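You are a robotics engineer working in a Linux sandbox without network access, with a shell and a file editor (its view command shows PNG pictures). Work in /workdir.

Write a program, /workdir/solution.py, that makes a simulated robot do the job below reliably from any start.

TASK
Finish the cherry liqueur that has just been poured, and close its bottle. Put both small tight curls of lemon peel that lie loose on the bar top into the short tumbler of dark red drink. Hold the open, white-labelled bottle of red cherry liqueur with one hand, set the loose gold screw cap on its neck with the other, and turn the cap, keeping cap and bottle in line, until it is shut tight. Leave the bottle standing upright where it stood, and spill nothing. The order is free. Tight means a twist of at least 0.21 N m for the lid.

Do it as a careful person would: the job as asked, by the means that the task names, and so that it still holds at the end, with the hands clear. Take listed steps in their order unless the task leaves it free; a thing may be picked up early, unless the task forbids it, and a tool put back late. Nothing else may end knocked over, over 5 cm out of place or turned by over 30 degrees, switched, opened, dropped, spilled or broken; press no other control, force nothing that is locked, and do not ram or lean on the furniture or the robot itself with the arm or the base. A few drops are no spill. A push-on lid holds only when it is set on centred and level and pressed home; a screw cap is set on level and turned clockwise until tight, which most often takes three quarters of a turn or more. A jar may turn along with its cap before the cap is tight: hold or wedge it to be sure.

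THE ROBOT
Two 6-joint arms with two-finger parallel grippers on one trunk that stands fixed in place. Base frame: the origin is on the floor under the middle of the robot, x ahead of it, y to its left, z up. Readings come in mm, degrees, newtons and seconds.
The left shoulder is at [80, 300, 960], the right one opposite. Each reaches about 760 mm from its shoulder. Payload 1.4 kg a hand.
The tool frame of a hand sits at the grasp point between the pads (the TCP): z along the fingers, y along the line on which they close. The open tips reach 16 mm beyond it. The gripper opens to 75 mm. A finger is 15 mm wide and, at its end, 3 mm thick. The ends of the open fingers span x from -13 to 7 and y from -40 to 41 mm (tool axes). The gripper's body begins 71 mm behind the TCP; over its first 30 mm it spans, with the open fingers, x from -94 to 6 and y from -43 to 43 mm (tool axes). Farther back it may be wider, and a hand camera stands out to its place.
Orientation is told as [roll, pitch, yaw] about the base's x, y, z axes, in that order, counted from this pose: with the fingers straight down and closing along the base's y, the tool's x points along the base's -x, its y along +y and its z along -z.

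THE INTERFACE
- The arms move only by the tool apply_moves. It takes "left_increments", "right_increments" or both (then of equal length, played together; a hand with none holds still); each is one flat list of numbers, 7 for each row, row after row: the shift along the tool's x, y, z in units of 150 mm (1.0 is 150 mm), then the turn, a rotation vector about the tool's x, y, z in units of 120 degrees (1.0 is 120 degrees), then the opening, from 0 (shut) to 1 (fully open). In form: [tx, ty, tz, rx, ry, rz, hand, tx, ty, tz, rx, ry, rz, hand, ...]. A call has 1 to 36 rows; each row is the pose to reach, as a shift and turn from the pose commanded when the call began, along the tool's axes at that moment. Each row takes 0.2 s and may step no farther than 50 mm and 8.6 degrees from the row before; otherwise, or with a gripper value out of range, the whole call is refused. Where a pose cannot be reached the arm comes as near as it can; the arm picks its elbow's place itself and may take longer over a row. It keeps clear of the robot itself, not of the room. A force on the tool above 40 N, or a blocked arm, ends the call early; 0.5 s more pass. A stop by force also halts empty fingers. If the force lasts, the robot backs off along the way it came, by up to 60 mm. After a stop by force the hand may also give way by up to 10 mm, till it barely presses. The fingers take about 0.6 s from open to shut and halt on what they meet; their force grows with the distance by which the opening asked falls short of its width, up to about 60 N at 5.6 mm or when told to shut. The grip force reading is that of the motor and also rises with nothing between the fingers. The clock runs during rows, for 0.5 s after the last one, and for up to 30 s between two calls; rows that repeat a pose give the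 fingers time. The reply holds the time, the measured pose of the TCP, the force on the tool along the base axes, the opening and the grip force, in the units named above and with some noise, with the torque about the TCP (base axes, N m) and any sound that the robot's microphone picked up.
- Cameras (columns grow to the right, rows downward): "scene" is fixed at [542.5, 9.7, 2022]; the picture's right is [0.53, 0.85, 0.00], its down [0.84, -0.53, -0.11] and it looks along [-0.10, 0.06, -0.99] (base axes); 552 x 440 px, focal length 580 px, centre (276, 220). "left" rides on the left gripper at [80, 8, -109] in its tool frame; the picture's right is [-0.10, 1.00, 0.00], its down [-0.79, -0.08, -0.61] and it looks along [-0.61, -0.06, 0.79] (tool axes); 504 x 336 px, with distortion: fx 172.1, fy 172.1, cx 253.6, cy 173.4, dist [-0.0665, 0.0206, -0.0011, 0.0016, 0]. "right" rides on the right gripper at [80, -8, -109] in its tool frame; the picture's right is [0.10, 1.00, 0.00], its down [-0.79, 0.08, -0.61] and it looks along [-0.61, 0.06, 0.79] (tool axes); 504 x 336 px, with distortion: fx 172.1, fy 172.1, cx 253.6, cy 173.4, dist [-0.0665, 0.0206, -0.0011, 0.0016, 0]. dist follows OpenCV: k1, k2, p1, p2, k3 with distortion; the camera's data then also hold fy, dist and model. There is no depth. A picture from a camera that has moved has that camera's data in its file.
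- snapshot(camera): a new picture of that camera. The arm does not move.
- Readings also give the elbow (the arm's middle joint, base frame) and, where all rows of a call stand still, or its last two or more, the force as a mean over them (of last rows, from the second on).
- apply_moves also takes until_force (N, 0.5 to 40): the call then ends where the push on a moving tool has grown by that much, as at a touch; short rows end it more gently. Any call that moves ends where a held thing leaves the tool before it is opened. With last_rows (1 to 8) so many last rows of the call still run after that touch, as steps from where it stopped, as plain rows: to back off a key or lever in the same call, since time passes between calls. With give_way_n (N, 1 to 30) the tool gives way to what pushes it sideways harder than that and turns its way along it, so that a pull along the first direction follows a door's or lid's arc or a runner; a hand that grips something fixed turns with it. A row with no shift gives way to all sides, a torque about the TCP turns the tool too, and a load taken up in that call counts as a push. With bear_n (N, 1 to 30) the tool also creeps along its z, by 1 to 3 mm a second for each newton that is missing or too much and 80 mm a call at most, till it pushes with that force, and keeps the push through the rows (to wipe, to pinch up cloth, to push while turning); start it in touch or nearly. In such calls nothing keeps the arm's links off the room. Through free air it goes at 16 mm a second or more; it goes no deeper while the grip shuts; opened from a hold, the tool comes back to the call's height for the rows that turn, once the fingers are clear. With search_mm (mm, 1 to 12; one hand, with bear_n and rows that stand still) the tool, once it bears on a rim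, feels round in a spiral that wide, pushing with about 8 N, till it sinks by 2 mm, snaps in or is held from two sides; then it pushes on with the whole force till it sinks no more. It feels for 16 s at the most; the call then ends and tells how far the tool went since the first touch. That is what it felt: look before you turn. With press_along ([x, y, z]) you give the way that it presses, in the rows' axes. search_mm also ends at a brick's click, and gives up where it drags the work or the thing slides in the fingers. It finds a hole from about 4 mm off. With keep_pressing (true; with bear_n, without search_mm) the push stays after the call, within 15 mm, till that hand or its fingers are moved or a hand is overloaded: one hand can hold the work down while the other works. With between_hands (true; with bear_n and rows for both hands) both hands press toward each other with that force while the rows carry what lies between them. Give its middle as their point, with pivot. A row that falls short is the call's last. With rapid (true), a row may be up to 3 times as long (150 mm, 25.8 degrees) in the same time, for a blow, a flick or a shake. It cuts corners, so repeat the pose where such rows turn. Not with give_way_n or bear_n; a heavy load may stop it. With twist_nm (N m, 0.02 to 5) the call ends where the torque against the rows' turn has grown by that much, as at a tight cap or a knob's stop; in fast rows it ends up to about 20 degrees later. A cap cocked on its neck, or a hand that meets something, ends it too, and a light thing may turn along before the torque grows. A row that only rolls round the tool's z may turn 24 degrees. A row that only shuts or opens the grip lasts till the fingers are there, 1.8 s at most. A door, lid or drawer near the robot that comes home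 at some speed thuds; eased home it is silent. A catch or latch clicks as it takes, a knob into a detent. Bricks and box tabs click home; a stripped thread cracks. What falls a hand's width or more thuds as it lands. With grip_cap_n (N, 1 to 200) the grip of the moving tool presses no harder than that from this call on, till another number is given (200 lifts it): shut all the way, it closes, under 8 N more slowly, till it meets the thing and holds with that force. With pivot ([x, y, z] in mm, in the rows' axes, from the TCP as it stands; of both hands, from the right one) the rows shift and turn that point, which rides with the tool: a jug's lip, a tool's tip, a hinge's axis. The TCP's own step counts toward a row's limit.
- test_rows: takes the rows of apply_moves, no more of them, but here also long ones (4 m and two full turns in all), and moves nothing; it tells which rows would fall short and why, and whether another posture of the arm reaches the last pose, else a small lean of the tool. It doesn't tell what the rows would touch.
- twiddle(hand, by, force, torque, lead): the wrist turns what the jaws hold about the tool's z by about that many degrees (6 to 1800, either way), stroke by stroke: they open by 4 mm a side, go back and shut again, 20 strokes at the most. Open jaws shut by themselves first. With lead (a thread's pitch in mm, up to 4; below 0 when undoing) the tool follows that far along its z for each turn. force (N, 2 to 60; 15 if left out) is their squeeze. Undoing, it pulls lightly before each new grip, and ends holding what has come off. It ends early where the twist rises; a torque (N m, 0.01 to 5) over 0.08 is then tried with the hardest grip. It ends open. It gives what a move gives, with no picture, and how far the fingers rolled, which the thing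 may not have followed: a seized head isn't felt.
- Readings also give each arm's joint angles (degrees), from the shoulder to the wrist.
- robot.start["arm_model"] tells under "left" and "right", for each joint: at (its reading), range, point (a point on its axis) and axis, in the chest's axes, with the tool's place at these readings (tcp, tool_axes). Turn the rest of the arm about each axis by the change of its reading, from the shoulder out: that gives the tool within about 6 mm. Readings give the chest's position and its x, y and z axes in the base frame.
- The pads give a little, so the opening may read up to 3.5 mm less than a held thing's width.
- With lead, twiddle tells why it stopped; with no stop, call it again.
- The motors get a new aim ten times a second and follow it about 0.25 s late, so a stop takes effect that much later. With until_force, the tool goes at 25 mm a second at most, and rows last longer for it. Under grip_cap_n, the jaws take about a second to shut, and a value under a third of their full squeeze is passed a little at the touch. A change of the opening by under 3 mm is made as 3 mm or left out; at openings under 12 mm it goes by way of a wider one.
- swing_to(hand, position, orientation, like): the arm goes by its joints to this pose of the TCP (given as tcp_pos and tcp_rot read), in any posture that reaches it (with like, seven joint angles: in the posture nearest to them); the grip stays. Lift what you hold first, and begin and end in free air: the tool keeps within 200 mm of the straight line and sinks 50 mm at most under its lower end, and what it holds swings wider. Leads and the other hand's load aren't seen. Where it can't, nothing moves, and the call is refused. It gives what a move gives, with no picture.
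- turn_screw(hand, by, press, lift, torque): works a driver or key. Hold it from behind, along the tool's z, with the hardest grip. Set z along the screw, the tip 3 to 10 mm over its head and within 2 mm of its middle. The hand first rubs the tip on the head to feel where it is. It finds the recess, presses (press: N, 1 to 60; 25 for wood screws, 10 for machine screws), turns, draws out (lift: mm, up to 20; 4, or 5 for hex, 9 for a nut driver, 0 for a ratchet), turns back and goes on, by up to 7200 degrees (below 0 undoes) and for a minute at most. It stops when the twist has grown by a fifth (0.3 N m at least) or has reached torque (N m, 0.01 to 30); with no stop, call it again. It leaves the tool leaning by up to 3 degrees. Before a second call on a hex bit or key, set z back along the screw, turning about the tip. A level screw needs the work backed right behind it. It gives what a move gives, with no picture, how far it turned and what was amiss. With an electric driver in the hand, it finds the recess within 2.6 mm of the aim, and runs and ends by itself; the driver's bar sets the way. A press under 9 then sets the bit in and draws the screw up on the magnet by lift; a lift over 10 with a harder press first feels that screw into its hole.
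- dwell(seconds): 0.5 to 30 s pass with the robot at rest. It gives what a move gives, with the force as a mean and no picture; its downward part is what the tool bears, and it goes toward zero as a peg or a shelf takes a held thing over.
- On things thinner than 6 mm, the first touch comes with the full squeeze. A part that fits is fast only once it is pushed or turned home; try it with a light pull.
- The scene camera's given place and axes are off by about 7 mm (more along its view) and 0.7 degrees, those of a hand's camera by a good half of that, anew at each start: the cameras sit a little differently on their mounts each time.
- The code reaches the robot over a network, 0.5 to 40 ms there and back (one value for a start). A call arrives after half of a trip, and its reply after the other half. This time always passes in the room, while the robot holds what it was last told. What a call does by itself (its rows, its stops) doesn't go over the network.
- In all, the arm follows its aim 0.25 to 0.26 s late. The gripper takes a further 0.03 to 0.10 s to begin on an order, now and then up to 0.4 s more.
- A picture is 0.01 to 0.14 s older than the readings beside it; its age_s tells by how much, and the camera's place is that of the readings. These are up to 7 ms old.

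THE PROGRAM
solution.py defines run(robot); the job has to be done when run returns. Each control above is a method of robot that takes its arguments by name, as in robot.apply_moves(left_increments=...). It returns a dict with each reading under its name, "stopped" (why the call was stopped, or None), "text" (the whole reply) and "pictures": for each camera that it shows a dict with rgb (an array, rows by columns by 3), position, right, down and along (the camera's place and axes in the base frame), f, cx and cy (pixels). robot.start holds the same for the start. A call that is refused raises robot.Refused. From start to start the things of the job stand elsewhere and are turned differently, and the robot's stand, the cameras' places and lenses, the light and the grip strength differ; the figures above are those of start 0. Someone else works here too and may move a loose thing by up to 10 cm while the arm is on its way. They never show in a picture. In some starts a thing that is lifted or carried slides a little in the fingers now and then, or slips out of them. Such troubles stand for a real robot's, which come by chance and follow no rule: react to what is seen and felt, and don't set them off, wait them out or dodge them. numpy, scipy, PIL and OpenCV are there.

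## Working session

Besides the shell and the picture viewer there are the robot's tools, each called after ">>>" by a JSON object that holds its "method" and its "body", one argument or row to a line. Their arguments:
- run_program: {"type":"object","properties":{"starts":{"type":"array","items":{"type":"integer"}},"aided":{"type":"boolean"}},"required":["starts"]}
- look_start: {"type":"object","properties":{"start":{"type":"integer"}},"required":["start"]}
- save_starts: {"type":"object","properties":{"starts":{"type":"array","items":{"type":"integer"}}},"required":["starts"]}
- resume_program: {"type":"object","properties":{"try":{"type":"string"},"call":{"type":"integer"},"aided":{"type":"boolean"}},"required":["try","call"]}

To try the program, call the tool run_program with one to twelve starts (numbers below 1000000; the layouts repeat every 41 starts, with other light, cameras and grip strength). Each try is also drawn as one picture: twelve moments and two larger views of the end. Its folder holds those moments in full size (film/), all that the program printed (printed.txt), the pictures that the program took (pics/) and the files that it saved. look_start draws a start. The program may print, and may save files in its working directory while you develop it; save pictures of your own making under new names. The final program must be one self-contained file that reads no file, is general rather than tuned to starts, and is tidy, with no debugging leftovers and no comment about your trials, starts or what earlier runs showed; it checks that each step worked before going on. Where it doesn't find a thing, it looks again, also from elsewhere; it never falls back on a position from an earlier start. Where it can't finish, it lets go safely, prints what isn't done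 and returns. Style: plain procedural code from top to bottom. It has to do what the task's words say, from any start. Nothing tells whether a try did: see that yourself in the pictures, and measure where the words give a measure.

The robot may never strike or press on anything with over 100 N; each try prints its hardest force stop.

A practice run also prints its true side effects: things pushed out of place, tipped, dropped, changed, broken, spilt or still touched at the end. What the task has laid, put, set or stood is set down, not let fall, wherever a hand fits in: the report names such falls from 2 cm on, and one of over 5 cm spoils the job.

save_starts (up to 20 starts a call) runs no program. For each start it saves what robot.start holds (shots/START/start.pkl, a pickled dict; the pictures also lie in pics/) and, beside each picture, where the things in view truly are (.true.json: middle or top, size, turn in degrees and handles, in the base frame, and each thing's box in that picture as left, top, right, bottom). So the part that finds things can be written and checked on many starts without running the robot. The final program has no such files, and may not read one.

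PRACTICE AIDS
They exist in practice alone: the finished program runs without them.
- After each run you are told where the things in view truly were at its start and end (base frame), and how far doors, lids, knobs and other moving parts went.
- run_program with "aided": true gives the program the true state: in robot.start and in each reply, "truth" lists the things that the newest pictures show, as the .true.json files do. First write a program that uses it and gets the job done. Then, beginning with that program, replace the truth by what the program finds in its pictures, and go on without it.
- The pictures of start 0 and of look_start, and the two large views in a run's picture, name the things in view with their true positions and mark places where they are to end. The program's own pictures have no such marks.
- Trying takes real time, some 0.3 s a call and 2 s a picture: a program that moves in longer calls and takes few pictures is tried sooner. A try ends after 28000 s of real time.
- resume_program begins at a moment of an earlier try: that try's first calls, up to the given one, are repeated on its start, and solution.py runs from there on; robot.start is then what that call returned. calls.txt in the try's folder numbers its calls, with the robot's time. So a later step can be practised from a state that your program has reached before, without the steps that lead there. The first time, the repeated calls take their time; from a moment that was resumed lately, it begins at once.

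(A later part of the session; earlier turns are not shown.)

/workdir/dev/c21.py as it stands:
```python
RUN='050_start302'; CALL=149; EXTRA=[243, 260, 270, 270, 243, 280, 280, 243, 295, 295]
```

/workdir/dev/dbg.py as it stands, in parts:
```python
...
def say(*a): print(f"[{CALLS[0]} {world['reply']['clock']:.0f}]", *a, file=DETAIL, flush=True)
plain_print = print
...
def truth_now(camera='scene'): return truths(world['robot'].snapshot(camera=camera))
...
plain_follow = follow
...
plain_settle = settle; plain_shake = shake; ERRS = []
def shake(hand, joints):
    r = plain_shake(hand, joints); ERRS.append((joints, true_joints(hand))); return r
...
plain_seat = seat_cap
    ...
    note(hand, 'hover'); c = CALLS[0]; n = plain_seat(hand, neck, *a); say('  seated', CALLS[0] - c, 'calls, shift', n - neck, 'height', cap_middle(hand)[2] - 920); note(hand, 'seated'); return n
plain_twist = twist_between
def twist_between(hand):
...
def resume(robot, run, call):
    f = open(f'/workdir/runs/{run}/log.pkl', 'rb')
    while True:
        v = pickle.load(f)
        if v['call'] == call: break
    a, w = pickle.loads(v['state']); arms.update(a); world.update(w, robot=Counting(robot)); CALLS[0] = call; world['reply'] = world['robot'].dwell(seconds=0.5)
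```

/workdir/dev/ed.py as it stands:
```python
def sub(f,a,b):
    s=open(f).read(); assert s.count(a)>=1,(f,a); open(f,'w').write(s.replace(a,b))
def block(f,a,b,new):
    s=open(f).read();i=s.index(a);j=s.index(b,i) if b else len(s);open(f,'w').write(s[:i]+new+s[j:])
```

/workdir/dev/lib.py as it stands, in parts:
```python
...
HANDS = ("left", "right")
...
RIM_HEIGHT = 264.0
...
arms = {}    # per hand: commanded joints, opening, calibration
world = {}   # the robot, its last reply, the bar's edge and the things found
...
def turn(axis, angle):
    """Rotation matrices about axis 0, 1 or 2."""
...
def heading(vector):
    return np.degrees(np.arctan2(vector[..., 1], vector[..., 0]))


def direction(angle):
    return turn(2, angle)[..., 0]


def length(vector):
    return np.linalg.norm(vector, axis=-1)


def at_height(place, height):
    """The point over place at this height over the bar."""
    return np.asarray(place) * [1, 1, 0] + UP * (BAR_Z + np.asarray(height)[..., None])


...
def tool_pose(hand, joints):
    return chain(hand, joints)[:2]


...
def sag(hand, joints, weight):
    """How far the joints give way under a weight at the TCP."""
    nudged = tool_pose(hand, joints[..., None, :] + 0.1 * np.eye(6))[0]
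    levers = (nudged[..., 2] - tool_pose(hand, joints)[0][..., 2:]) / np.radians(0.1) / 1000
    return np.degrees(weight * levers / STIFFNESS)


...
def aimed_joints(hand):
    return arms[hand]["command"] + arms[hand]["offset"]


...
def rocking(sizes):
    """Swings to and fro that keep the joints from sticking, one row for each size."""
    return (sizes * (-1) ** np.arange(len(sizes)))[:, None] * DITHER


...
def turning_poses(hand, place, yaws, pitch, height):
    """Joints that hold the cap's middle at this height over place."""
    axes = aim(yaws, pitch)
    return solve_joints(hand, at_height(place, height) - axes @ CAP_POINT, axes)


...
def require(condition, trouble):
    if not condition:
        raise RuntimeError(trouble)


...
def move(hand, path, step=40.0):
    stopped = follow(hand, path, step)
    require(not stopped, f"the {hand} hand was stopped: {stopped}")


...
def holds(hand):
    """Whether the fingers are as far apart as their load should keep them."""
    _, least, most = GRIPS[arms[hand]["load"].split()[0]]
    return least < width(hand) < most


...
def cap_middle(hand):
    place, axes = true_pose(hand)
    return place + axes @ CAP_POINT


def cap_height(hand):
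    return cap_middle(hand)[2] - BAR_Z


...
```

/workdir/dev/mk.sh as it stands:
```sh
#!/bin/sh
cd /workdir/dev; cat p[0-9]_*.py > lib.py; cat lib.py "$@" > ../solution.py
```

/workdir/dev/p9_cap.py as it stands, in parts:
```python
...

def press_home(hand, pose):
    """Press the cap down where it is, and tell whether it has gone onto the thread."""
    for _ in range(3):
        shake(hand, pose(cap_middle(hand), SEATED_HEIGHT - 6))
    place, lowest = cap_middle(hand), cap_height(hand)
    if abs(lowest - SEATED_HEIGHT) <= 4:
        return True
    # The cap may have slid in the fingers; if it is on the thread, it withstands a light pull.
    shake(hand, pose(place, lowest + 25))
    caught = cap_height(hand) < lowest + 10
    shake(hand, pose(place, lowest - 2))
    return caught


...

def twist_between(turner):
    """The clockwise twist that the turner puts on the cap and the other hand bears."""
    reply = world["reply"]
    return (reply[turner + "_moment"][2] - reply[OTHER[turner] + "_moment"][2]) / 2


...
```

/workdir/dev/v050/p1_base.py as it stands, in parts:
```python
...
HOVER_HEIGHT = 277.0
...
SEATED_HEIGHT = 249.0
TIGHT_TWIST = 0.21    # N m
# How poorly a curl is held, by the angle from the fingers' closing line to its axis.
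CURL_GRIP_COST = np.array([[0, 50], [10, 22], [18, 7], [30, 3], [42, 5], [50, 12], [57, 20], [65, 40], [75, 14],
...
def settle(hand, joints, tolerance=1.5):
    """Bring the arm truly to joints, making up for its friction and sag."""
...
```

>>> {"method": "resume_program", "body": {
  "try": "050_start302",
  "call": 149,
  "aided": true
}}

```text
start 302: the program crashed; ended at 399 s after 30 calls; force stops 0; side effects: liqueur bottle is still touched; liqueur bottle/cap is still touched; picture: runs/055_start302/film.png
truly, at the start (base frame, mm): lemon twist middle [443.0, -173.0, 928.0], turned 49.0 degrees; tumbler middle [610.0, -13.0, 966.0], turned 14.0 degrees; lemon twist middle [522.0, 31.0, 928.0], turned -163.0 degrees; liqueur bottle middle [608.0, 242.0, 1046.0], turned 32.0 degrees; lid middle [500.0, 250.0, 931.0], turned 90.0 degrees; middle bar drawer middle [553.0, -200.0, 771.0], slid to 0.0 (shut 0.0, open 320.0); left bar drawer middle [553.0, 490.0, 771.0], slid to 0.0 (shut 0.0, open 320.0); lemon juice bottle middle [720.0, -406.0, 1014.0], turned 100.0 degrees; lemon juice bottle stopper middle [721.0, -370.0, 1029.0], turned to -157.3 degrees (shut 0.0, open 180.0)
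truly, at the end (base frame, mm): tumbler middle [610.0, -13.0, 966.0], turned 14.0 degrees; liqueur bottle middle [608.0, 242.0, 1047.0], turned 32.0 degrees; lid middle [626.0, 246.0, 1184.0], turned 94.0 degrees; lemon reamer middle [755.0, 325.0, 951.0], turned -90.0 degrees; lemon middle [865.0, 194.0, 953.0]; empty swing-top bottle stopper middle [745.0, 534.0, 1113.0], turned to 0.0 degrees (shut 0.0, open 180.0); empty swing-top bottle bail middle [745.0, 534.0, 1093.0], turned to -0.0 degrees (shut 0.0, open 170.0); empty swing-top bottle lever middle [738.0, 534.0, 1068.0], turned to -0.0 degrees (shut 0.0, open 135.0); lemon dish middle [880.0, 170.0, 939.0], turned 90.0 degrees; lemon middle [888.0, 145.0, 951.0]; empty swing-top bottle middle [745.0, 534.0, 1014.0], turned -90.0 degrees; left bar drawer middle [553.0, 490.0, 771.0], slid to 0.0 (shut 0.0, open 320.0); lemon half middle [995.0, 355.0, 951.0], turned 90.0 degrees
truly, parts that move: middle bar drawer slides from 0 (shut) to 320 (open) mm: 0 at the start, 0 to 0 on the way, 0 at the end; left bar drawer slides from 0 (shut) to 320 (open) mm: 0 at the start, 0 to 0 on the way, 0 at the end; lemon juice bottle stopper turns from 0 (shut) to 180 (open) degrees: -157.3 at the start, -157.3 to -157.3 on the way, -157.3 at the end; empty swing-top bottle lever turns from 0 (shut) to 135 (open) degrees: -0 at the start, -0 to -0 on the way, -0 at the end; empty swing-top bottle stopper turns from 0 (shut) to 180 (open) degrees: 0 at the start, 0 to 0 on the way, 0 at the end; empty swing-top bottle bail turns from 0 (shut) to 170 (open) degrees: -0 at the start, -0 to -0 on the way, -0 at the end
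Traceback (most recent call last):
  File "solution.py", line 1825, in run
    plain_seat(hand, world['things']['bottle'], yaw, pitch)
    ~~~~~~~~~~^^^^^^^^^^^^^^^^^^^^^^^^^^^^^^^^^^^^^^^^^^^^^
  File "solution.py", line 1595, in seat_cap
    require(press_home(hand, pose), "the cap did not find the neck")
    ~~~~~~~^^^^^^^^^^^^^^^^^^^^^^^^^^^^^^^^^^^^^^^^^^^^^^^^^^^^^^^^^
  File "solution.py", line 1195, in require
    raise RuntimeError(trouble)
RuntimeError: the cap did not find the neck
```

```bash
cd /workdir/dev; cat > e23.py <<'E'

# pull experiment on the seated cap
def run(robot):
    resume(robot, RUN, CALL)
    hand = next(h for h in HANDS if arms[h]['load'] == 'cap')
    axes = tool_pose(hand, world['last_goal'][1])[1]
    yaw, pitch = heading(axes[:, 2]), np.degrees(np.arccos(-axes[2, 2]))
    plain_seat(hand, np.array([608.0, 241, 920]), yaw, pitch); plain_print(CALLS)
    neck = cap_middle(hand)
    for h in EXTRA:
        shake(hand, turning_poses(hand, neck, yaw, pitch, h)); T = truth_now()
        plain_print('aim', h, 'mid', cap_middle(hand), 'F', world['reply'][hand + '_force'], 'true cap', [t for t in T.get('cap', []) if t[2] > 1100], T.get('bottle'))
E
sh mk.sh dbg.py e23.py c21.py
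```

```text
(no output)
```

>>> {"method": "resume_program", "body": {
  "try": "050_start302",
  "call": 149,
  "aided": true
}}

```text
start 302: the program ran to its end; ended at 374 s after 31 calls; force stops 0; side effects: liqueur bottle is still touched; liqueur bottle/cap is still touched; picture: runs/056_start302/film.png
truly, at the start (base frame, mm): lemon twist middle [443.0, -173.0, 928.0], turned 49.0 degrees; tumbler middle [610.0, -13.0, 966.0], turned 14.0 degrees; lemon twist middle [522.0, 31.0, 928.0], turned -163.0 degrees; liqueur bottle middle [608.0, 242.0, 1046.0], turned 32.0 degrees; lid middle [500.0, 250.0, 931.0], turned 90.0 degrees; middle bar drawer middle [553.0, -200.0, 771.0], slid to 0.0 (shut 0.0, open 320.0); left bar drawer middle [553.0, 490.0, 771.0], slid to 0.0 (shut 0.0, open 320.0); lemon juice bottle middle [720.0, -406.0, 1014.0], turned 100.0 degrees; lemon juice bottle stopper middle [721.0, -370.0, 1029.0], turned to -157.3 degrees (shut 0.0, open 180.0)
truly, at the end (base frame, mm): tumbler middle [610.0, -13.0, 966.0], turned 14.0 degrees; liqueur bottle middle [608.0, 242.0, 1046.0], turned 32.0 degrees; lid middle [608.0, 243.0, 1215.0], turned 94.0 degrees; lemon reamer middle [755.0, 325.0, 951.0], turned -90.0 degrees; lemon middle [865.0, 194.0, 953.0]; empty swing-top bottle lever middle [738.0, 534.0, 1068.0], turned to -0.0 degrees (shut 0.0, open 135.0); empty swing-top bottle stopper middle [745.0, 534.0, 1113.0], turned to 0.0 degrees (shut 0.0, open 180.0); empty swing-top bottle bail middle [745.0, 534.0, 1093.0], turned to -0.0 degrees (shut 0.0, open 170.0); lemon dish middle [880.0, 170.0, 939.0], turned 90.0 degrees; lemon middle [888.0, 145.0, 951.0]; empty swing-top bottle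 middle [745.0, 534.0, 1014.0], turned -90.0 degrees; left bar drawer middle [553.0, 490.0, 771.0], slid to 0.0 (shut 0.0, open 320.0); lemon half middle [995.0, 355.0, 951.0], turned 90.0 degrees
truly, parts that move: middle bar drawer slides from 0 (shut) to 320 (open) mm: 0 at the start, 0 to 0 on the way, 0 at the end; left bar drawer slides from 0 (shut) to 320 (open) mm: 0 at the start, 0 to 0 on the way, 0 at the end; lemon juice bottle stopper turns from 0 (shut) to 180 (open) degrees: -157.3 at the start, -157.3 to -157.3 on the way, -157.3 at the end; empty swing-top bottle lever turns from 0 (shut) to 135 (open) degrees: -0 at the start, -0 to -0 on the way, -0 at the end; empty swing-top bottle stopper turns from 0 (shut) to 180 (open) degrees: 0 at the start, 0 to 0 on the way, 0 at the end; empty swing-top bottle bail turns from 0 (shut) to 170 (open) degrees: -0 at the start, -0 to -0 on the way, -0 at the end
[160]
aim 243 mid [ 607.1  241.8 1164.8] F [0.4, -0.9, 0.1] true cap [array([ 608.,  242., 1169.,   93.,    0.])] [array([ 608.,  242., 1046.,   32.,    0.])]
aim 260 mid [ 606.3  241.9 1165.8] F [1.6, -0.4, -1.1] true cap [array([ 608.,  243., 1169.,   94.,    0.])] [array([ 608.,  242., 1047.,   32.,    0.])]
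aim 270 mid [ 607.7  241.1 1186.6] F [1.6, -1.4, 1.1] true cap [array([ 609.,  241., 1190.,   94.,    3.])] [array([ 608.,  242., 1046.,   32.,    0.])]
aim 270 mid [ 607.7  241.4 1187.5] F [0.9, 0.1, -0.3] true cap [array([ 609.,  243., 1191.,   94.,    3.])] [array([ 608.,  242., 1046.,   32.,    0.])]
aim 243 mid [ 609.8  241.4 1180.9] F [2.3, 0.6, 3.9] true cap [array([ 611.,  242., 1186.,   94.,    6.])] [array([ 608.,  242., 1046.,   32.,    0.])]
aim 280 mid [ 608.5  240.4 1197.1] F [-5.1, 0.8, -5.5] true cap [array([ 609.,  241., 1201.,   94.,    3.])] [array([ 608.,  242., 1046.,   32.,    0.])]
aim 280 mid [ 606.3  241.5 1197.1] F [-1.4, -0.1, -0.6] true cap [array([ 607.,  241., 1201.,   94.,    3.])] [array([ 608.,  242., 1046.,   32.,    0.])]
aim 243 mid [ 610.1  241.  1180.5] F [1.1, -0.3, 4.0] true cap [array([ 611.,  242., 1185.,   94.,    5.])] [array([ 608.,  242., 1046.,   32.,    0.])]
aim 295 mid [ 606.8  241.3 1213.5] F [3.3, -0.3, 4.7] true cap [array([ 608.,  241., 1217.,   94.,    1.])] [array([ 608.,  242., 1046.,   32.,    0.])]
aim 295 mid [ 607.4  241.6 1211.9] F [2.1, -0.6, 2.1] true cap [array([ 608.,  243., 1215.,   94.,    1.])] [array([ 608.,  242., 1046.,   32.,    0.])]
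```

```bash
cd /workdir/dev; cat > e24.py <<'E'

# bench for the seating search
def spiral_pattern(grow=1.0):
    part = np.arange(1, 181) / 36
    return (grow * (3.6 * np.sqrt(part) + 1.2 * part))[:, None] * direction(560 * part ** 0.75)
def raster_pattern(lanes=(0, 2, -2, 4, -4, -6, 6, 3, 1, -1, -3), reach=8.0, step=1.0):
    corners = np.array([[s * reach * (-1) ** k, lane, 0] for k, lane in enumerate(lanes) for s in (1, -1)])
    return np.vstack([np.linspace(a, b, 1 + max(2, int(length(b - a) / step)))[1:] for a, b in zip(corners[:-1], corners[1:])])
def search(hand, neck, yaw, pitch, pattern, F, dither, chunk, level=True):
    def pose(place, height, F=0.0):
        if not level: return turning_poses(hand, place, yaw, pitch, height - 10 * F) + trim
        q = turning_poses(hand, place, yaw, pitch, height)
        return q + trim - sag(hand, q, np.asarray(F)[..., None])
    start = neck + 8 * direction(yaw)
    above = turning_poses(hand, start, yaw, pitch, RIM_HEIGHT + 8)
    plain_follow(hand, [above]); plain_settle(hand, above, 1.0); trim = aimed_joints(hand) - above
    plain_follow(hand, pose(start, np.maximum(RIM_HEIGHT + np.linspace(8, -12, 20), RIM_HEIGHT), F * np.clip(np.linspace(-0.8, 1.2, 20), 0, 1)) + rocking(np.full(20, 0.6)))
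    rim = cap_height(hand); way = neck + pattern @ turn(2, yaw).T; trace = []
    for first in range(0, len(way), chunk):
        part = way[first:first + chunk]
        plain_follow(hand, pose(part, rim, F) + rocking(np.full(len(part), dither)))
        trace.append((*((cap_middle(hand) - part[-1]) @ turn(2, yaw))[:2], cap_height(hand) - rim))
        if cap_height(hand) < rim - 3: break
    else: first = None
    for _ in range(2 if first is not None else 0): plain_shake(hand, pose(cap_middle(hand), rim - 15, 1.0))
    drop = rim - cap_height(hand); place = cap_middle(hand)
    for h in (285, 290): plain_shake(hand, pose(place, h))
    return first, rim, drop, place, np.array(trace), cap_height(hand)
def run(robot):
    resume(robot, RUN, CALL)
    hand = next(h for h in HANDS if arms[h]['load'] == 'cap')
    axes = tool_pose(hand, world['last_goal'][1])[1]
    yaw, pitch = heading(axes[:, 2]), np.degrees(np.arccos(-axes[2, 2]))
    T = truth_now(); cap = [t for t in T['cap'] if t[2] > 1100][0]
    true = at_height(T['bottle'][0][:3] + cap_middle(hand) - cap[:3], 0)
    for name, (pattern, *args) in VARIANTS.items():
        out = []; lags = []
        for e in ERRORS:
            first, rim, drop, place, trace, up = search(hand, true + turn(2, yaw) @ [*e, 0], yaw, pitch, pattern, *args)
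            out.append(f"{first}/{drop:.0f}"); lags += list(trace[:-1])
            say(name, e, first, 'rim %.1f drop %.1f' % (rim, drop), place - true, 'up %.0f' % up, trace.T)
            if up < 275: plain_print('stuck', name, out); return
        plain_print(name, ' '.join(out), 'lag', np.mean(lags, 0), np.std(lags, 0), truth_now().get('bottle'))
E
cat > c24.py <<'E'
RUN='050_start302'; CALL=149
ERRORS = [(0, 0), (3, 1), (-3, -1), (1, -3), (-1, 3), (5, -2), (-5, 2), (2, 5)]
VARIANTS = {'spiral old': (spiral_pattern(), 1.5, 0.6, 12, False), 'spiral level': (spiral_pattern(), 1.5, 0.6, 12),
            'raster 1.5': (raster_pattern(), 1.5, 0.6, 6), 'raster 3': (raster_pattern(), 3, 0.6, 6)}
E
sh mk.sh dbg.py e24.py c24.py
```

```text
(no output)
```

>>> {"method": "resume_program", "body": {
  "try": "050_start302",
  "call": 149,
  "aided": true
}}

```text
start 302: the program ran to its end; ended at 2125 s after 732 calls; force stops 0; side effects: liqueur bottle is still touched; liqueur bottle/cap is still touched; picture: runs/057_start302/film.png
truly, at the start (base frame, mm): lemon twist middle [443.0, -173.0, 928.0], turned 49.0 degrees; tumbler middle [610.0, -13.0, 966.0], turned 14.0 degrees; lemon twist middle [522.0, 31.0, 928.0], turned -163.0 degrees; liqueur bottle middle [608.0, 242.0, 1046.0], turned 32.0 degrees; lid middle [500.0, 250.0, 931.0], turned 90.0 degrees; middle bar drawer middle [553.0, -200.0, 771.0], slid to 0.0 (shut 0.0, open 320.0); left bar drawer middle [553.0, 490.0, 771.0], slid to 0.0 (shut 0.0, open 320.0); lemon juice bottle middle [720.0, -406.0, 1014.0], turned 100.0 degrees; lemon juice bottle stopper middle [721.0, -370.0, 1029.0], turned to -157.3 degrees (shut 0.0, open 180.0)
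truly, at the end (base frame, mm): tumbler middle [610.0, -13.0, 966.0], turned 14.0 degrees; liqueur bottle middle [610.0, 241.0, 1047.0], turned 30.0 degrees; lid middle [613.0, 245.0, 1213.0], turned 97.0 degrees; lemon reamer middle [755.0, 325.0, 951.0], turned -90.0 degrees; lemon middle [865.0, 194.0, 953.0]; empty swing-top bottle lever middle [738.0, 534.0, 1068.0], turned to -0.0 degrees (shut 0.0, open 135.0); empty swing-top bottle stopper middle [745.0, 534.0, 1113.0], turned to 0.0 degrees (shut 0.0, open 180.0); empty swing-top bottle bail middle [745.0, 534.0, 1093.0], turned to -0.0 degrees (shut 0.0, open 170.0); lemon dish middle [880.0, 170.0, 939.0], turned 90.0 degrees; lemon middle [888.0, 145.0, 951.0]; empty swing-top bottle middle [745.0, 534.0, 1014.0], turned -90.0 degrees; left bar drawer middle [553.0, 490.0, 771.0], slid to 0.0 (shut 0.0, open 320.0); lemon half middle [995.0, 355.0, 951.0], turned 90.0 degrees
truly, parts that move: middle bar drawer slides from 0 (shut) to 320 (open) mm: 0 at the start, 0 to 0 on the way, 0 at the end; left bar drawer slides from 0 (shut) to 320 (open) mm: 0 at the start, 0 to 0 on the way, 0 at the end; lemon juice bottle stopper turns from 0 (shut) to 180 (open) degrees: -157.3 at the start, -157.3 to -157.3 on the way, -157.3 at the end; empty swing-top bottle lever turns from 0 (shut) to 135 (open) degrees: -0 at the start, -0 to -0 on the way, -0 at the end; empty swing-top bottle stopper turns from 0 (shut) to 180 (open) degrees: 0 at the start, 0 to 0 on the way, 0 at the end; empty swing-top bottle bail turns from 0 (shut) to 170 (open) degrees: -0 at the start, -0 to -0 on the way, -0 at the end
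spiral old 36/16 72/16 0/16 72/17 72/17 108/16 36/17 156/17 lag [ 1.6  0.3 -0.1] [3.  3.9 0.7] [array([ 610.,  239., 1047.,   31.,    0.])]
spiral level 36/17 72/17 24/16 36/17 36/16 108/16 72/17 156/17 lag [ 0.1  0.3 -0.2] [2.9 3.7 0.6] [array([ 611.,  239., 1047.,   30.,    0.])]
raster 1.5 84/16 114/17 48/16 12/16 114/17 None/0 126/17 None/0 lag [-0.1  1.2 -0.3] [3.5 2.1 0.8] [array([ 610.,  240., 1047.,   30.,    0.])]
raster 3 90/16 None/0 12/16 66/15 132/16 None/1 114/15 None/0 lag [-0.5  1.1 -0.3] [4.1 2.6 0.5] [array([ 610.,  241., 1047.,   30.,    0.])]
```

```bash
cd /workdir/dev; grep -A2 -E "raster 1.5 \((0, 0|5, -2)" ../runs/057_start302/detail.txt | cut -c1-220; cat > c24.py <<'E'
RUN='050_start302'; CALL=149
ERRORS = [(0, 0), (3, 1), (-3, -1), (1, -3), (-1, 3), (5, -2), (-5, 2), (2, 5)]
VARIANTS = {'spiral d1': (spiral_pattern(), 1.5, 1.0, 12), 'spiral d1.4': (spiral_pattern(), 1.5, 1.4, 12),
            'spiral d1 F3': (spiral_pattern(), 3, 1.0, 12), 'spiral d.6 F.7': (spiral_pattern(), 0.7, 0.6, 12), 'raster d1': (raster_pattern(), 1.5, 1.0, 12)}
E
sh mk.sh dbg.py e24.py c24.py
```

```text
[421 1132] raster 1.5 (0, 0) 84 rim 260.8 drop 16.5 [ -0.2  -3.8 244.3] up 286 [[  4.6   6.7   7.2  -1.5  -3.6  -2.8   1.6   5.6   4.7   3.2  -1.6  -5.5  -7.5  -5.9  -1.4]
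 [  1.2   2.9   2.2   1.5   0.4   2.4   2.9   3.7   3.8  -1.1  -1.2  -2.7  -2.5   0.1   1.3]
 [  0.4   0.6   1.    0.3  -0.3   0.1   0.3   0.4   0.5  -0.5  -0.6  -0.8  -1.   -0.6 -15.7]]
--
[553 1429] raster 1.5 (5, -2) None rim 261.1 drop 0.1 [  3.3  -4.7 261. ] up 288 [[ 3.5  3.7  4.6 -2.1 -4.3 -3.5  1.1  3.7  4.8  2.6 -3.5 -3.9 -2.1 -0.3  3.8  4.8  4.2 -3.  -3.7 -5.5 -2.7  0.2  3.3  4.1  4.5 -1.5 -3.4 -1
 [ 0.9  0.7 -0.7 -0.5 -0.2  1.3  2.9  2.6  2.1 -2.6 -2.5 -2.2  0.3  3.7  3.9  3.3  3.9  3.3  2.6  1.5 -2.4 -3.9 -3.  -2.1  0.6  0.3 -0.1  1.2  1.3  1.5  2.7  2.2  2.1  2.4  2.2  1.2  0.7]
 [ 0.4  0.7  1.   0.5 -0.2  0.   0.1  0.6  1.   0.8  0.2  0.2  0.1 -0.   0.2  0.6  0.9  0.2  0.1  0.6 -0.2  0.1  0.7  0.7  0.6  0.3  0.   0.3  0.6  0.4  0.7  0.5 -0.   0.2  0.3  0.2 -0.1]]
```

>>> {"method": "resume_program", "body": {
  "try": "050_start302",
  "call": 149,
  "aided": true
}}

```text
start 302: the program ran to its end; ended at 1127 s after 264 calls; force stops 0; side effects: liqueur bottle is still touched; liqueur bottle/cap is still touched; picture: runs/058_start302/film.png
truly, at the start (base frame, mm): lemon twist middle [443.0, -173.0, 928.0], turned 49.0 degrees; tumbler middle [610.0, -13.0, 966.0], turned 14.0 degrees; lemon twist middle [522.0, 31.0, 928.0], turned -163.0 degrees; liqueur bottle middle [608.0, 242.0, 1046.0], turned 32.0 degrees; lid middle [500.0, 250.0, 931.0], turned 90.0 degrees; middle bar drawer middle [553.0, -200.0, 771.0], slid to 0.0 (shut 0.0, open 320.0); left bar drawer middle [553.0, 490.0, 771.0], slid to 0.0 (shut 0.0, open 320.0); lemon juice bottle middle [720.0, -406.0, 1014.0], turned 100.0 degrees; lemon juice bottle stopper middle [721.0, -370.0, 1029.0], turned to -157.3 degrees (shut 0.0, open 180.0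)
truly, at the end (base frame, mm): tumbler middle [610.0, -13.0, 966.0], turned 14.0 degrees; liqueur bottle middle [608.0, 242.0, 1047.0], turned 30.0 degrees; lid middle [608.0, 243.0, 1169.0], turned 98.0 degrees; lemon reamer middle [755.0, 325.0, 951.0], turned -90.0 degrees; lemon middle [865.0, 194.0, 953.0]; empty swing-top bottle lever middle [738.0, 534.0, 1068.0], turned to -0.0 degrees (shut 0.0, open 135.0); empty swing-top bottle stopper middle [745.0, 534.0, 1113.0], turned to 0.0 degrees (shut 0.0, open 180.0); empty swing-top bottle bail middle [745.0, 534.0, 1093.0], turned to -0.0 degrees (shut 0.0, open 170.0); lemon dish middle [880.0, 170.0, 939.0], turned 90.0 degrees; lemon middle [888.0, 145.0, 951.0]; empty swing-top bottle middle [745.0, 534.0, 1014.0], turned -90.0 degrees; left bar drawer middle [553.0, 490.0, 771.0], slid to 0.0 (shut 0.0, open 320.0); lemon half middle [995.0, 355.0, 951.0], turned 90.0 degrees
truly, parts that move: middle bar drawer slides from 0 (shut) to 320 (open) mm: 0 at the start, 0 to 0 on the way, 0 at the end; left bar drawer slides from 0 (shut) to 320 (open) mm: 0 at the start, 0 to 0 on the way, 0 at the end; lemon juice bottle stopper turns from 0 (shut) to 180 (open) degrees: -157.3 at the start, -157.3 to -157.3 on the way, -157.3 at the end; empty swing-top bottle lever turns from 0 (shut) to 135 (open) degrees: -0 at the start, -0 to -0 on the way, -0 at the end; empty swing-top bottle stopper turns from 0 (shut) to 180 (open) degrees: 0 at the start, 0 to 0 on the way, 0 at the end; empty swing-top bottle bail turns from 0 (shut) to 170 (open) degrees: -0 at the start, -0 to -0 on the way, -0 at the end
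spiral d1 0/16 72/17 12/17 48/17 72/17 72/17 48/16 108/17 lag [-0.4  1.6 -0.2] [1.8 2.8 0.7] [array([ 609.,  241., 1047.,   30.,    0.])]
spiral d1.4 12/16 108/17 12/17 24/16 108/16 108/16 72/17 156/16 lag [-1.5  2.3  0.2] [2.2 4.  0.6] [array([ 610.,  240., 1047.,   30.,    0.])]
stuck spiral d1 F3 ['156/16']
```

```bash
cd /workdir/dev; cat > x.py <<'E'
from ed import *
block('p9_cap.py','def press_home','def twist_between','''def seek_neck(hand, neck, yaw, pitch, aside):
    """Rest the cap on the rim, off its middle, and feel round in a spiral. Tells whether it sank over the neck."""
    def pose(place, height):
        joints = turning_poses(hand, place, yaw, pitch, height)
        return joints + trim - sag(hand, joints, CAP_PRESS)

    start = neck + aside * direction(yaw)
    above = turning_poses(hand, start, yaw, pitch, HOVER_HEIGHT)
    require(not settle(hand, above), "the cap met something")
    trim = aimed_joints(hand) - above
    way_down = np.linspace(above + trim, pose(start, RIM_HEIGHT), 22)
    move(hand, np.vstack([way_down, way_down[[-1] * 6]]) + rocking(np.full(28, 0.6)))
    rim = cap_height(hand)
    for part in np.arange(1, 181).reshape(-1, 12) / 36:
        spiral = neck + (3.6 * np.sqrt(part) + 1.2 * part)[:, None] * direction(560 * part ** 0.75)
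        move(hand, pose(spiral, rim) + rocking(np.ones(12)))
        if cap_height(hand) < rim - 3:
            for _ in range(2):
                shake(hand, pose(cap_middle(hand), rim - 10))
            if cap_height(hand) < rim - 10:
                return True
    return False


def lift_cap(hand, yaw, pitch):
    """Raise the cap straight off the neck. Tells whether it came; the thread may have caught it."""
    shake(hand, turning_poses(hand, cap_middle(hand), yaw, pitch, HOVER_HEIGHT + 8))
    return cap_height(hand) > RIM_HEIGHT - 6


def seat_cap(hand, neck, yaw, pitch):
    """Set the cap on the neck, and return the neck's place as felt."""
    seated = any(seek_neck(hand, neck, yaw, pitch, aside) or not lift_cap(hand, yaw, pitch) for aside in (8, -8))
    require(seated, "the cap did not find the neck")
    require(holds(hand), "the cap slipped out of the fingers")
    arms[hand]["source"] = None
    return at_height(cap_middle(hand), 0)


''')
sub('p1_base.py','TIGHT_TWIST = 0.21    # N m\n','CAP_PRESS = 1.5       # N\nTIGHT_TWIST = 0.21    # N m\n')
E
python3 x.py; cat > e25.py <<'E'

# bench for seek_neck
def run(robot):
    resume(robot, RUN, CALL)
    hand = next(h for h in HANDS if arms[h]['load'] == 'cap')
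    axes = tool_pose(hand, world['last_goal'][1])[1]
    yaw, pitch = heading(axes[:, 2]), np.degrees(np.arccos(-axes[2, 2]))
    T = truth_now(); cap = [t for t in T['cap'] if t[2] > 1100][0]
    true = at_height(T['bottle'][0][:3] + cap_middle(hand) - cap[:3], 0)
    plain_print('own error', world['things']['bottle'] - true, 'height error', cap_middle(hand)[2] - cap[2])
    for e, aside in ERRORS:
        c = CALLS[0]; ok = seek_neck(hand, true + turn(2, yaw) @ [*e, 0], yaw, pitch, aside); c = CALLS[0] - c
        T = truth_now(); h = cap_height(hand); up = lift_cap(hand, yaw, pitch)
        plain_print(e, ok, c, 'h %.1f' % h, [t for t in T['cap'] if t[2] > 1100], T['bottle'][0], 'up %.0f' % cap_height(hand))
        if not up: return
E
cat > c25.py <<'E'
RUN='050_start140'; CALL=154
ERRORS = [((0, 0), 8), ((3, 1), 8), ((-3, -1), 8), ((1, -3), -8), ((-1, 3), 8), ((5, -2), 8), ((-5, 2), -8), ((2, 5), 8), ((7, 3), 8), ((-8, 0), 8)]
E
sh mk.sh dbg.py e25.py c25.py; python3 lint.py; sed -n 154p ../runs/050_start140/calls.txt
```

```text
unused function run
undefined set()
long [] lines 1723
154 325.8 s snapshot
```

>>> {"method": "resume_program", "body": {
  "try": "050_start140",
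  "call": 154,
  "aided": true
}}

```text
start 140: the program ran to its end; ended at 946 s after 195 calls; force stops 0; side effects: liqueur bottle is still touched; liqueur bottle/cap is still touched; picture: runs/059_start140/film.png
truly, at the start (base frame, mm): lemon twist middle [572.0, -144.0, 928.0], turned -43.0 degrees; tumbler middle [463.0, -212.0, 966.0], turned -114.0 degrees; lemon twist middle [481.0, -30.0, 928.0], turned 95.0 degrees; liqueur bottle middle [537.0, 60.0, 1046.0], turned -114.0 degrees; lid middle [500.0, 150.0, 931.0], turned 90.0 degrees; middle bar drawer middle [553.0, -300.0, 771.0], slid to 0.0 (shut 0.0, open 320.0); left bar drawer middle [553.0, 390.0, 771.0], slid to 0.0 (shut 0.0, open 320.0)
truly, at the end (base frame, mm): tumbler middle [463.0, -212.0, 966.0], turned -114.0 degrees; liqueur bottle middle [536.0, 62.0, 1047.0], turned -119.0 degrees; lid middle [537.0, 62.0, 1196.0], turned 52.0 degrees; lemon reamer middle [755.0, 225.0, 951.0], turned -90.0 degrees; lemon middle [865.0, 94.0, 953.0]; lemon dish middle [880.0, 70.0, 939.0], turned 90.0 degrees; lemon middle [888.0, 45.0, 951.0]; empty swing-top bottle middle [745.0, 416.0, 1014.0], turned -90.0 degrees
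truly, parts that move: middle bar drawer slides from 0 (shut) to 320 (open) mm: 0 at the start, 0 to 0 on the way, 0 at the end; left bar drawer slides from 0 (shut) to 320 (open) mm: 0 at the start, 0 to 0 on the way, 0 at the end; lemon juice bottle stopper turns from 0 (shut) to 180 (open) degrees: -157.3 at the start, -157.3 to -157.3 on the way, -157.3 at the end
own error [ 4.1 -2.1  0. ] height error 1.261698818914283
(0, 0) True 7 h 252.4 [array([ 537.,   60., 1168.,   52.,    0.])] [ 537.   60. 1046. -115.    0.] up 283
(3, 1) True 14 h 256.4 [array([ 540.,   57., 1169.,   52.,    1.])] [ 539.   59. 1047. -117.    1.] up 270
(-3, -1) True 5 h 256.4 [array([ 536.,   60., 1169.,   52.,    0.])] [ 536.   60. 1047. -117.    0.] up 280
(1, -3) True 10 h 256.3 [array([ 536.,   60., 1168.,   52.,    0.])] [ 536.   60. 1047. -117.    0.] up 282
(-1, 3) True 16 h 256.8 [array([ 539.,   59., 1169.,   52.,    1.])] [ 538.   60. 1047. -119.    1.] up 258
(5, -2) False 19 h 257.4 [array([ 543.,   57., 1169.,   50.,    1.])] [ 540.   59. 1047. -120.    1.] up 259
(-5, 2) False 19 h 257.5 [array([ 532.,   66., 1169.,   50.,    0.])] [ 533.   65. 1047. -118.    0.] up 258
(2, 5) False 49 h 257.4 [array([ 542.,   59., 1169.,   52.,    1.])] [ 539.   61. 1047. -120.    1.] up 259
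(7, 3) False 19 h 273.5 [array([ 554.,   71., 1185.,   52.,    5.])] [ 537.   62. 1046. -119.    0.] up 282
(-8, 0) True 15 h 256.8 [array([ 536.,   62., 1169.,   52.,    0.])] [ 536.   62. 1047. -119.    0.] up 284
```

```bash
cd /workdir/dev; cat > x.py <<'E'
from ed import *
sub('p9_cap.py','''    shake(hand, turning_poses(hand, cap_middle(hand), yaw, pitch, HOVER_HEIGHT + 8))
    return cap_height(hand) > RIM_HEIGHT - 6
''','''    place, height = cap_middle(hand), cap_height(hand)
    for _ in range(2):
        shake(hand, turning_poses(hand, place, yaw, pitch, height + 30))
    return cap_height(hand) > height + 15
''')
sub('dbg.py','''plain_twist =''','''plain_seek = seek_neck
def seek_neck(hand, neck, *a):
    c = CALLS[0]; ok = plain_seek(hand, neck, *a); say('  seek', ok, CALLS[0] - c, 'height', cap_height(hand)); return ok
plain_twist =''')
E
python3 x.py; sh mk.sh dbg.py; python3 lint.py
```

```text
unused function run
undefined set()
long [] lines 1725
```

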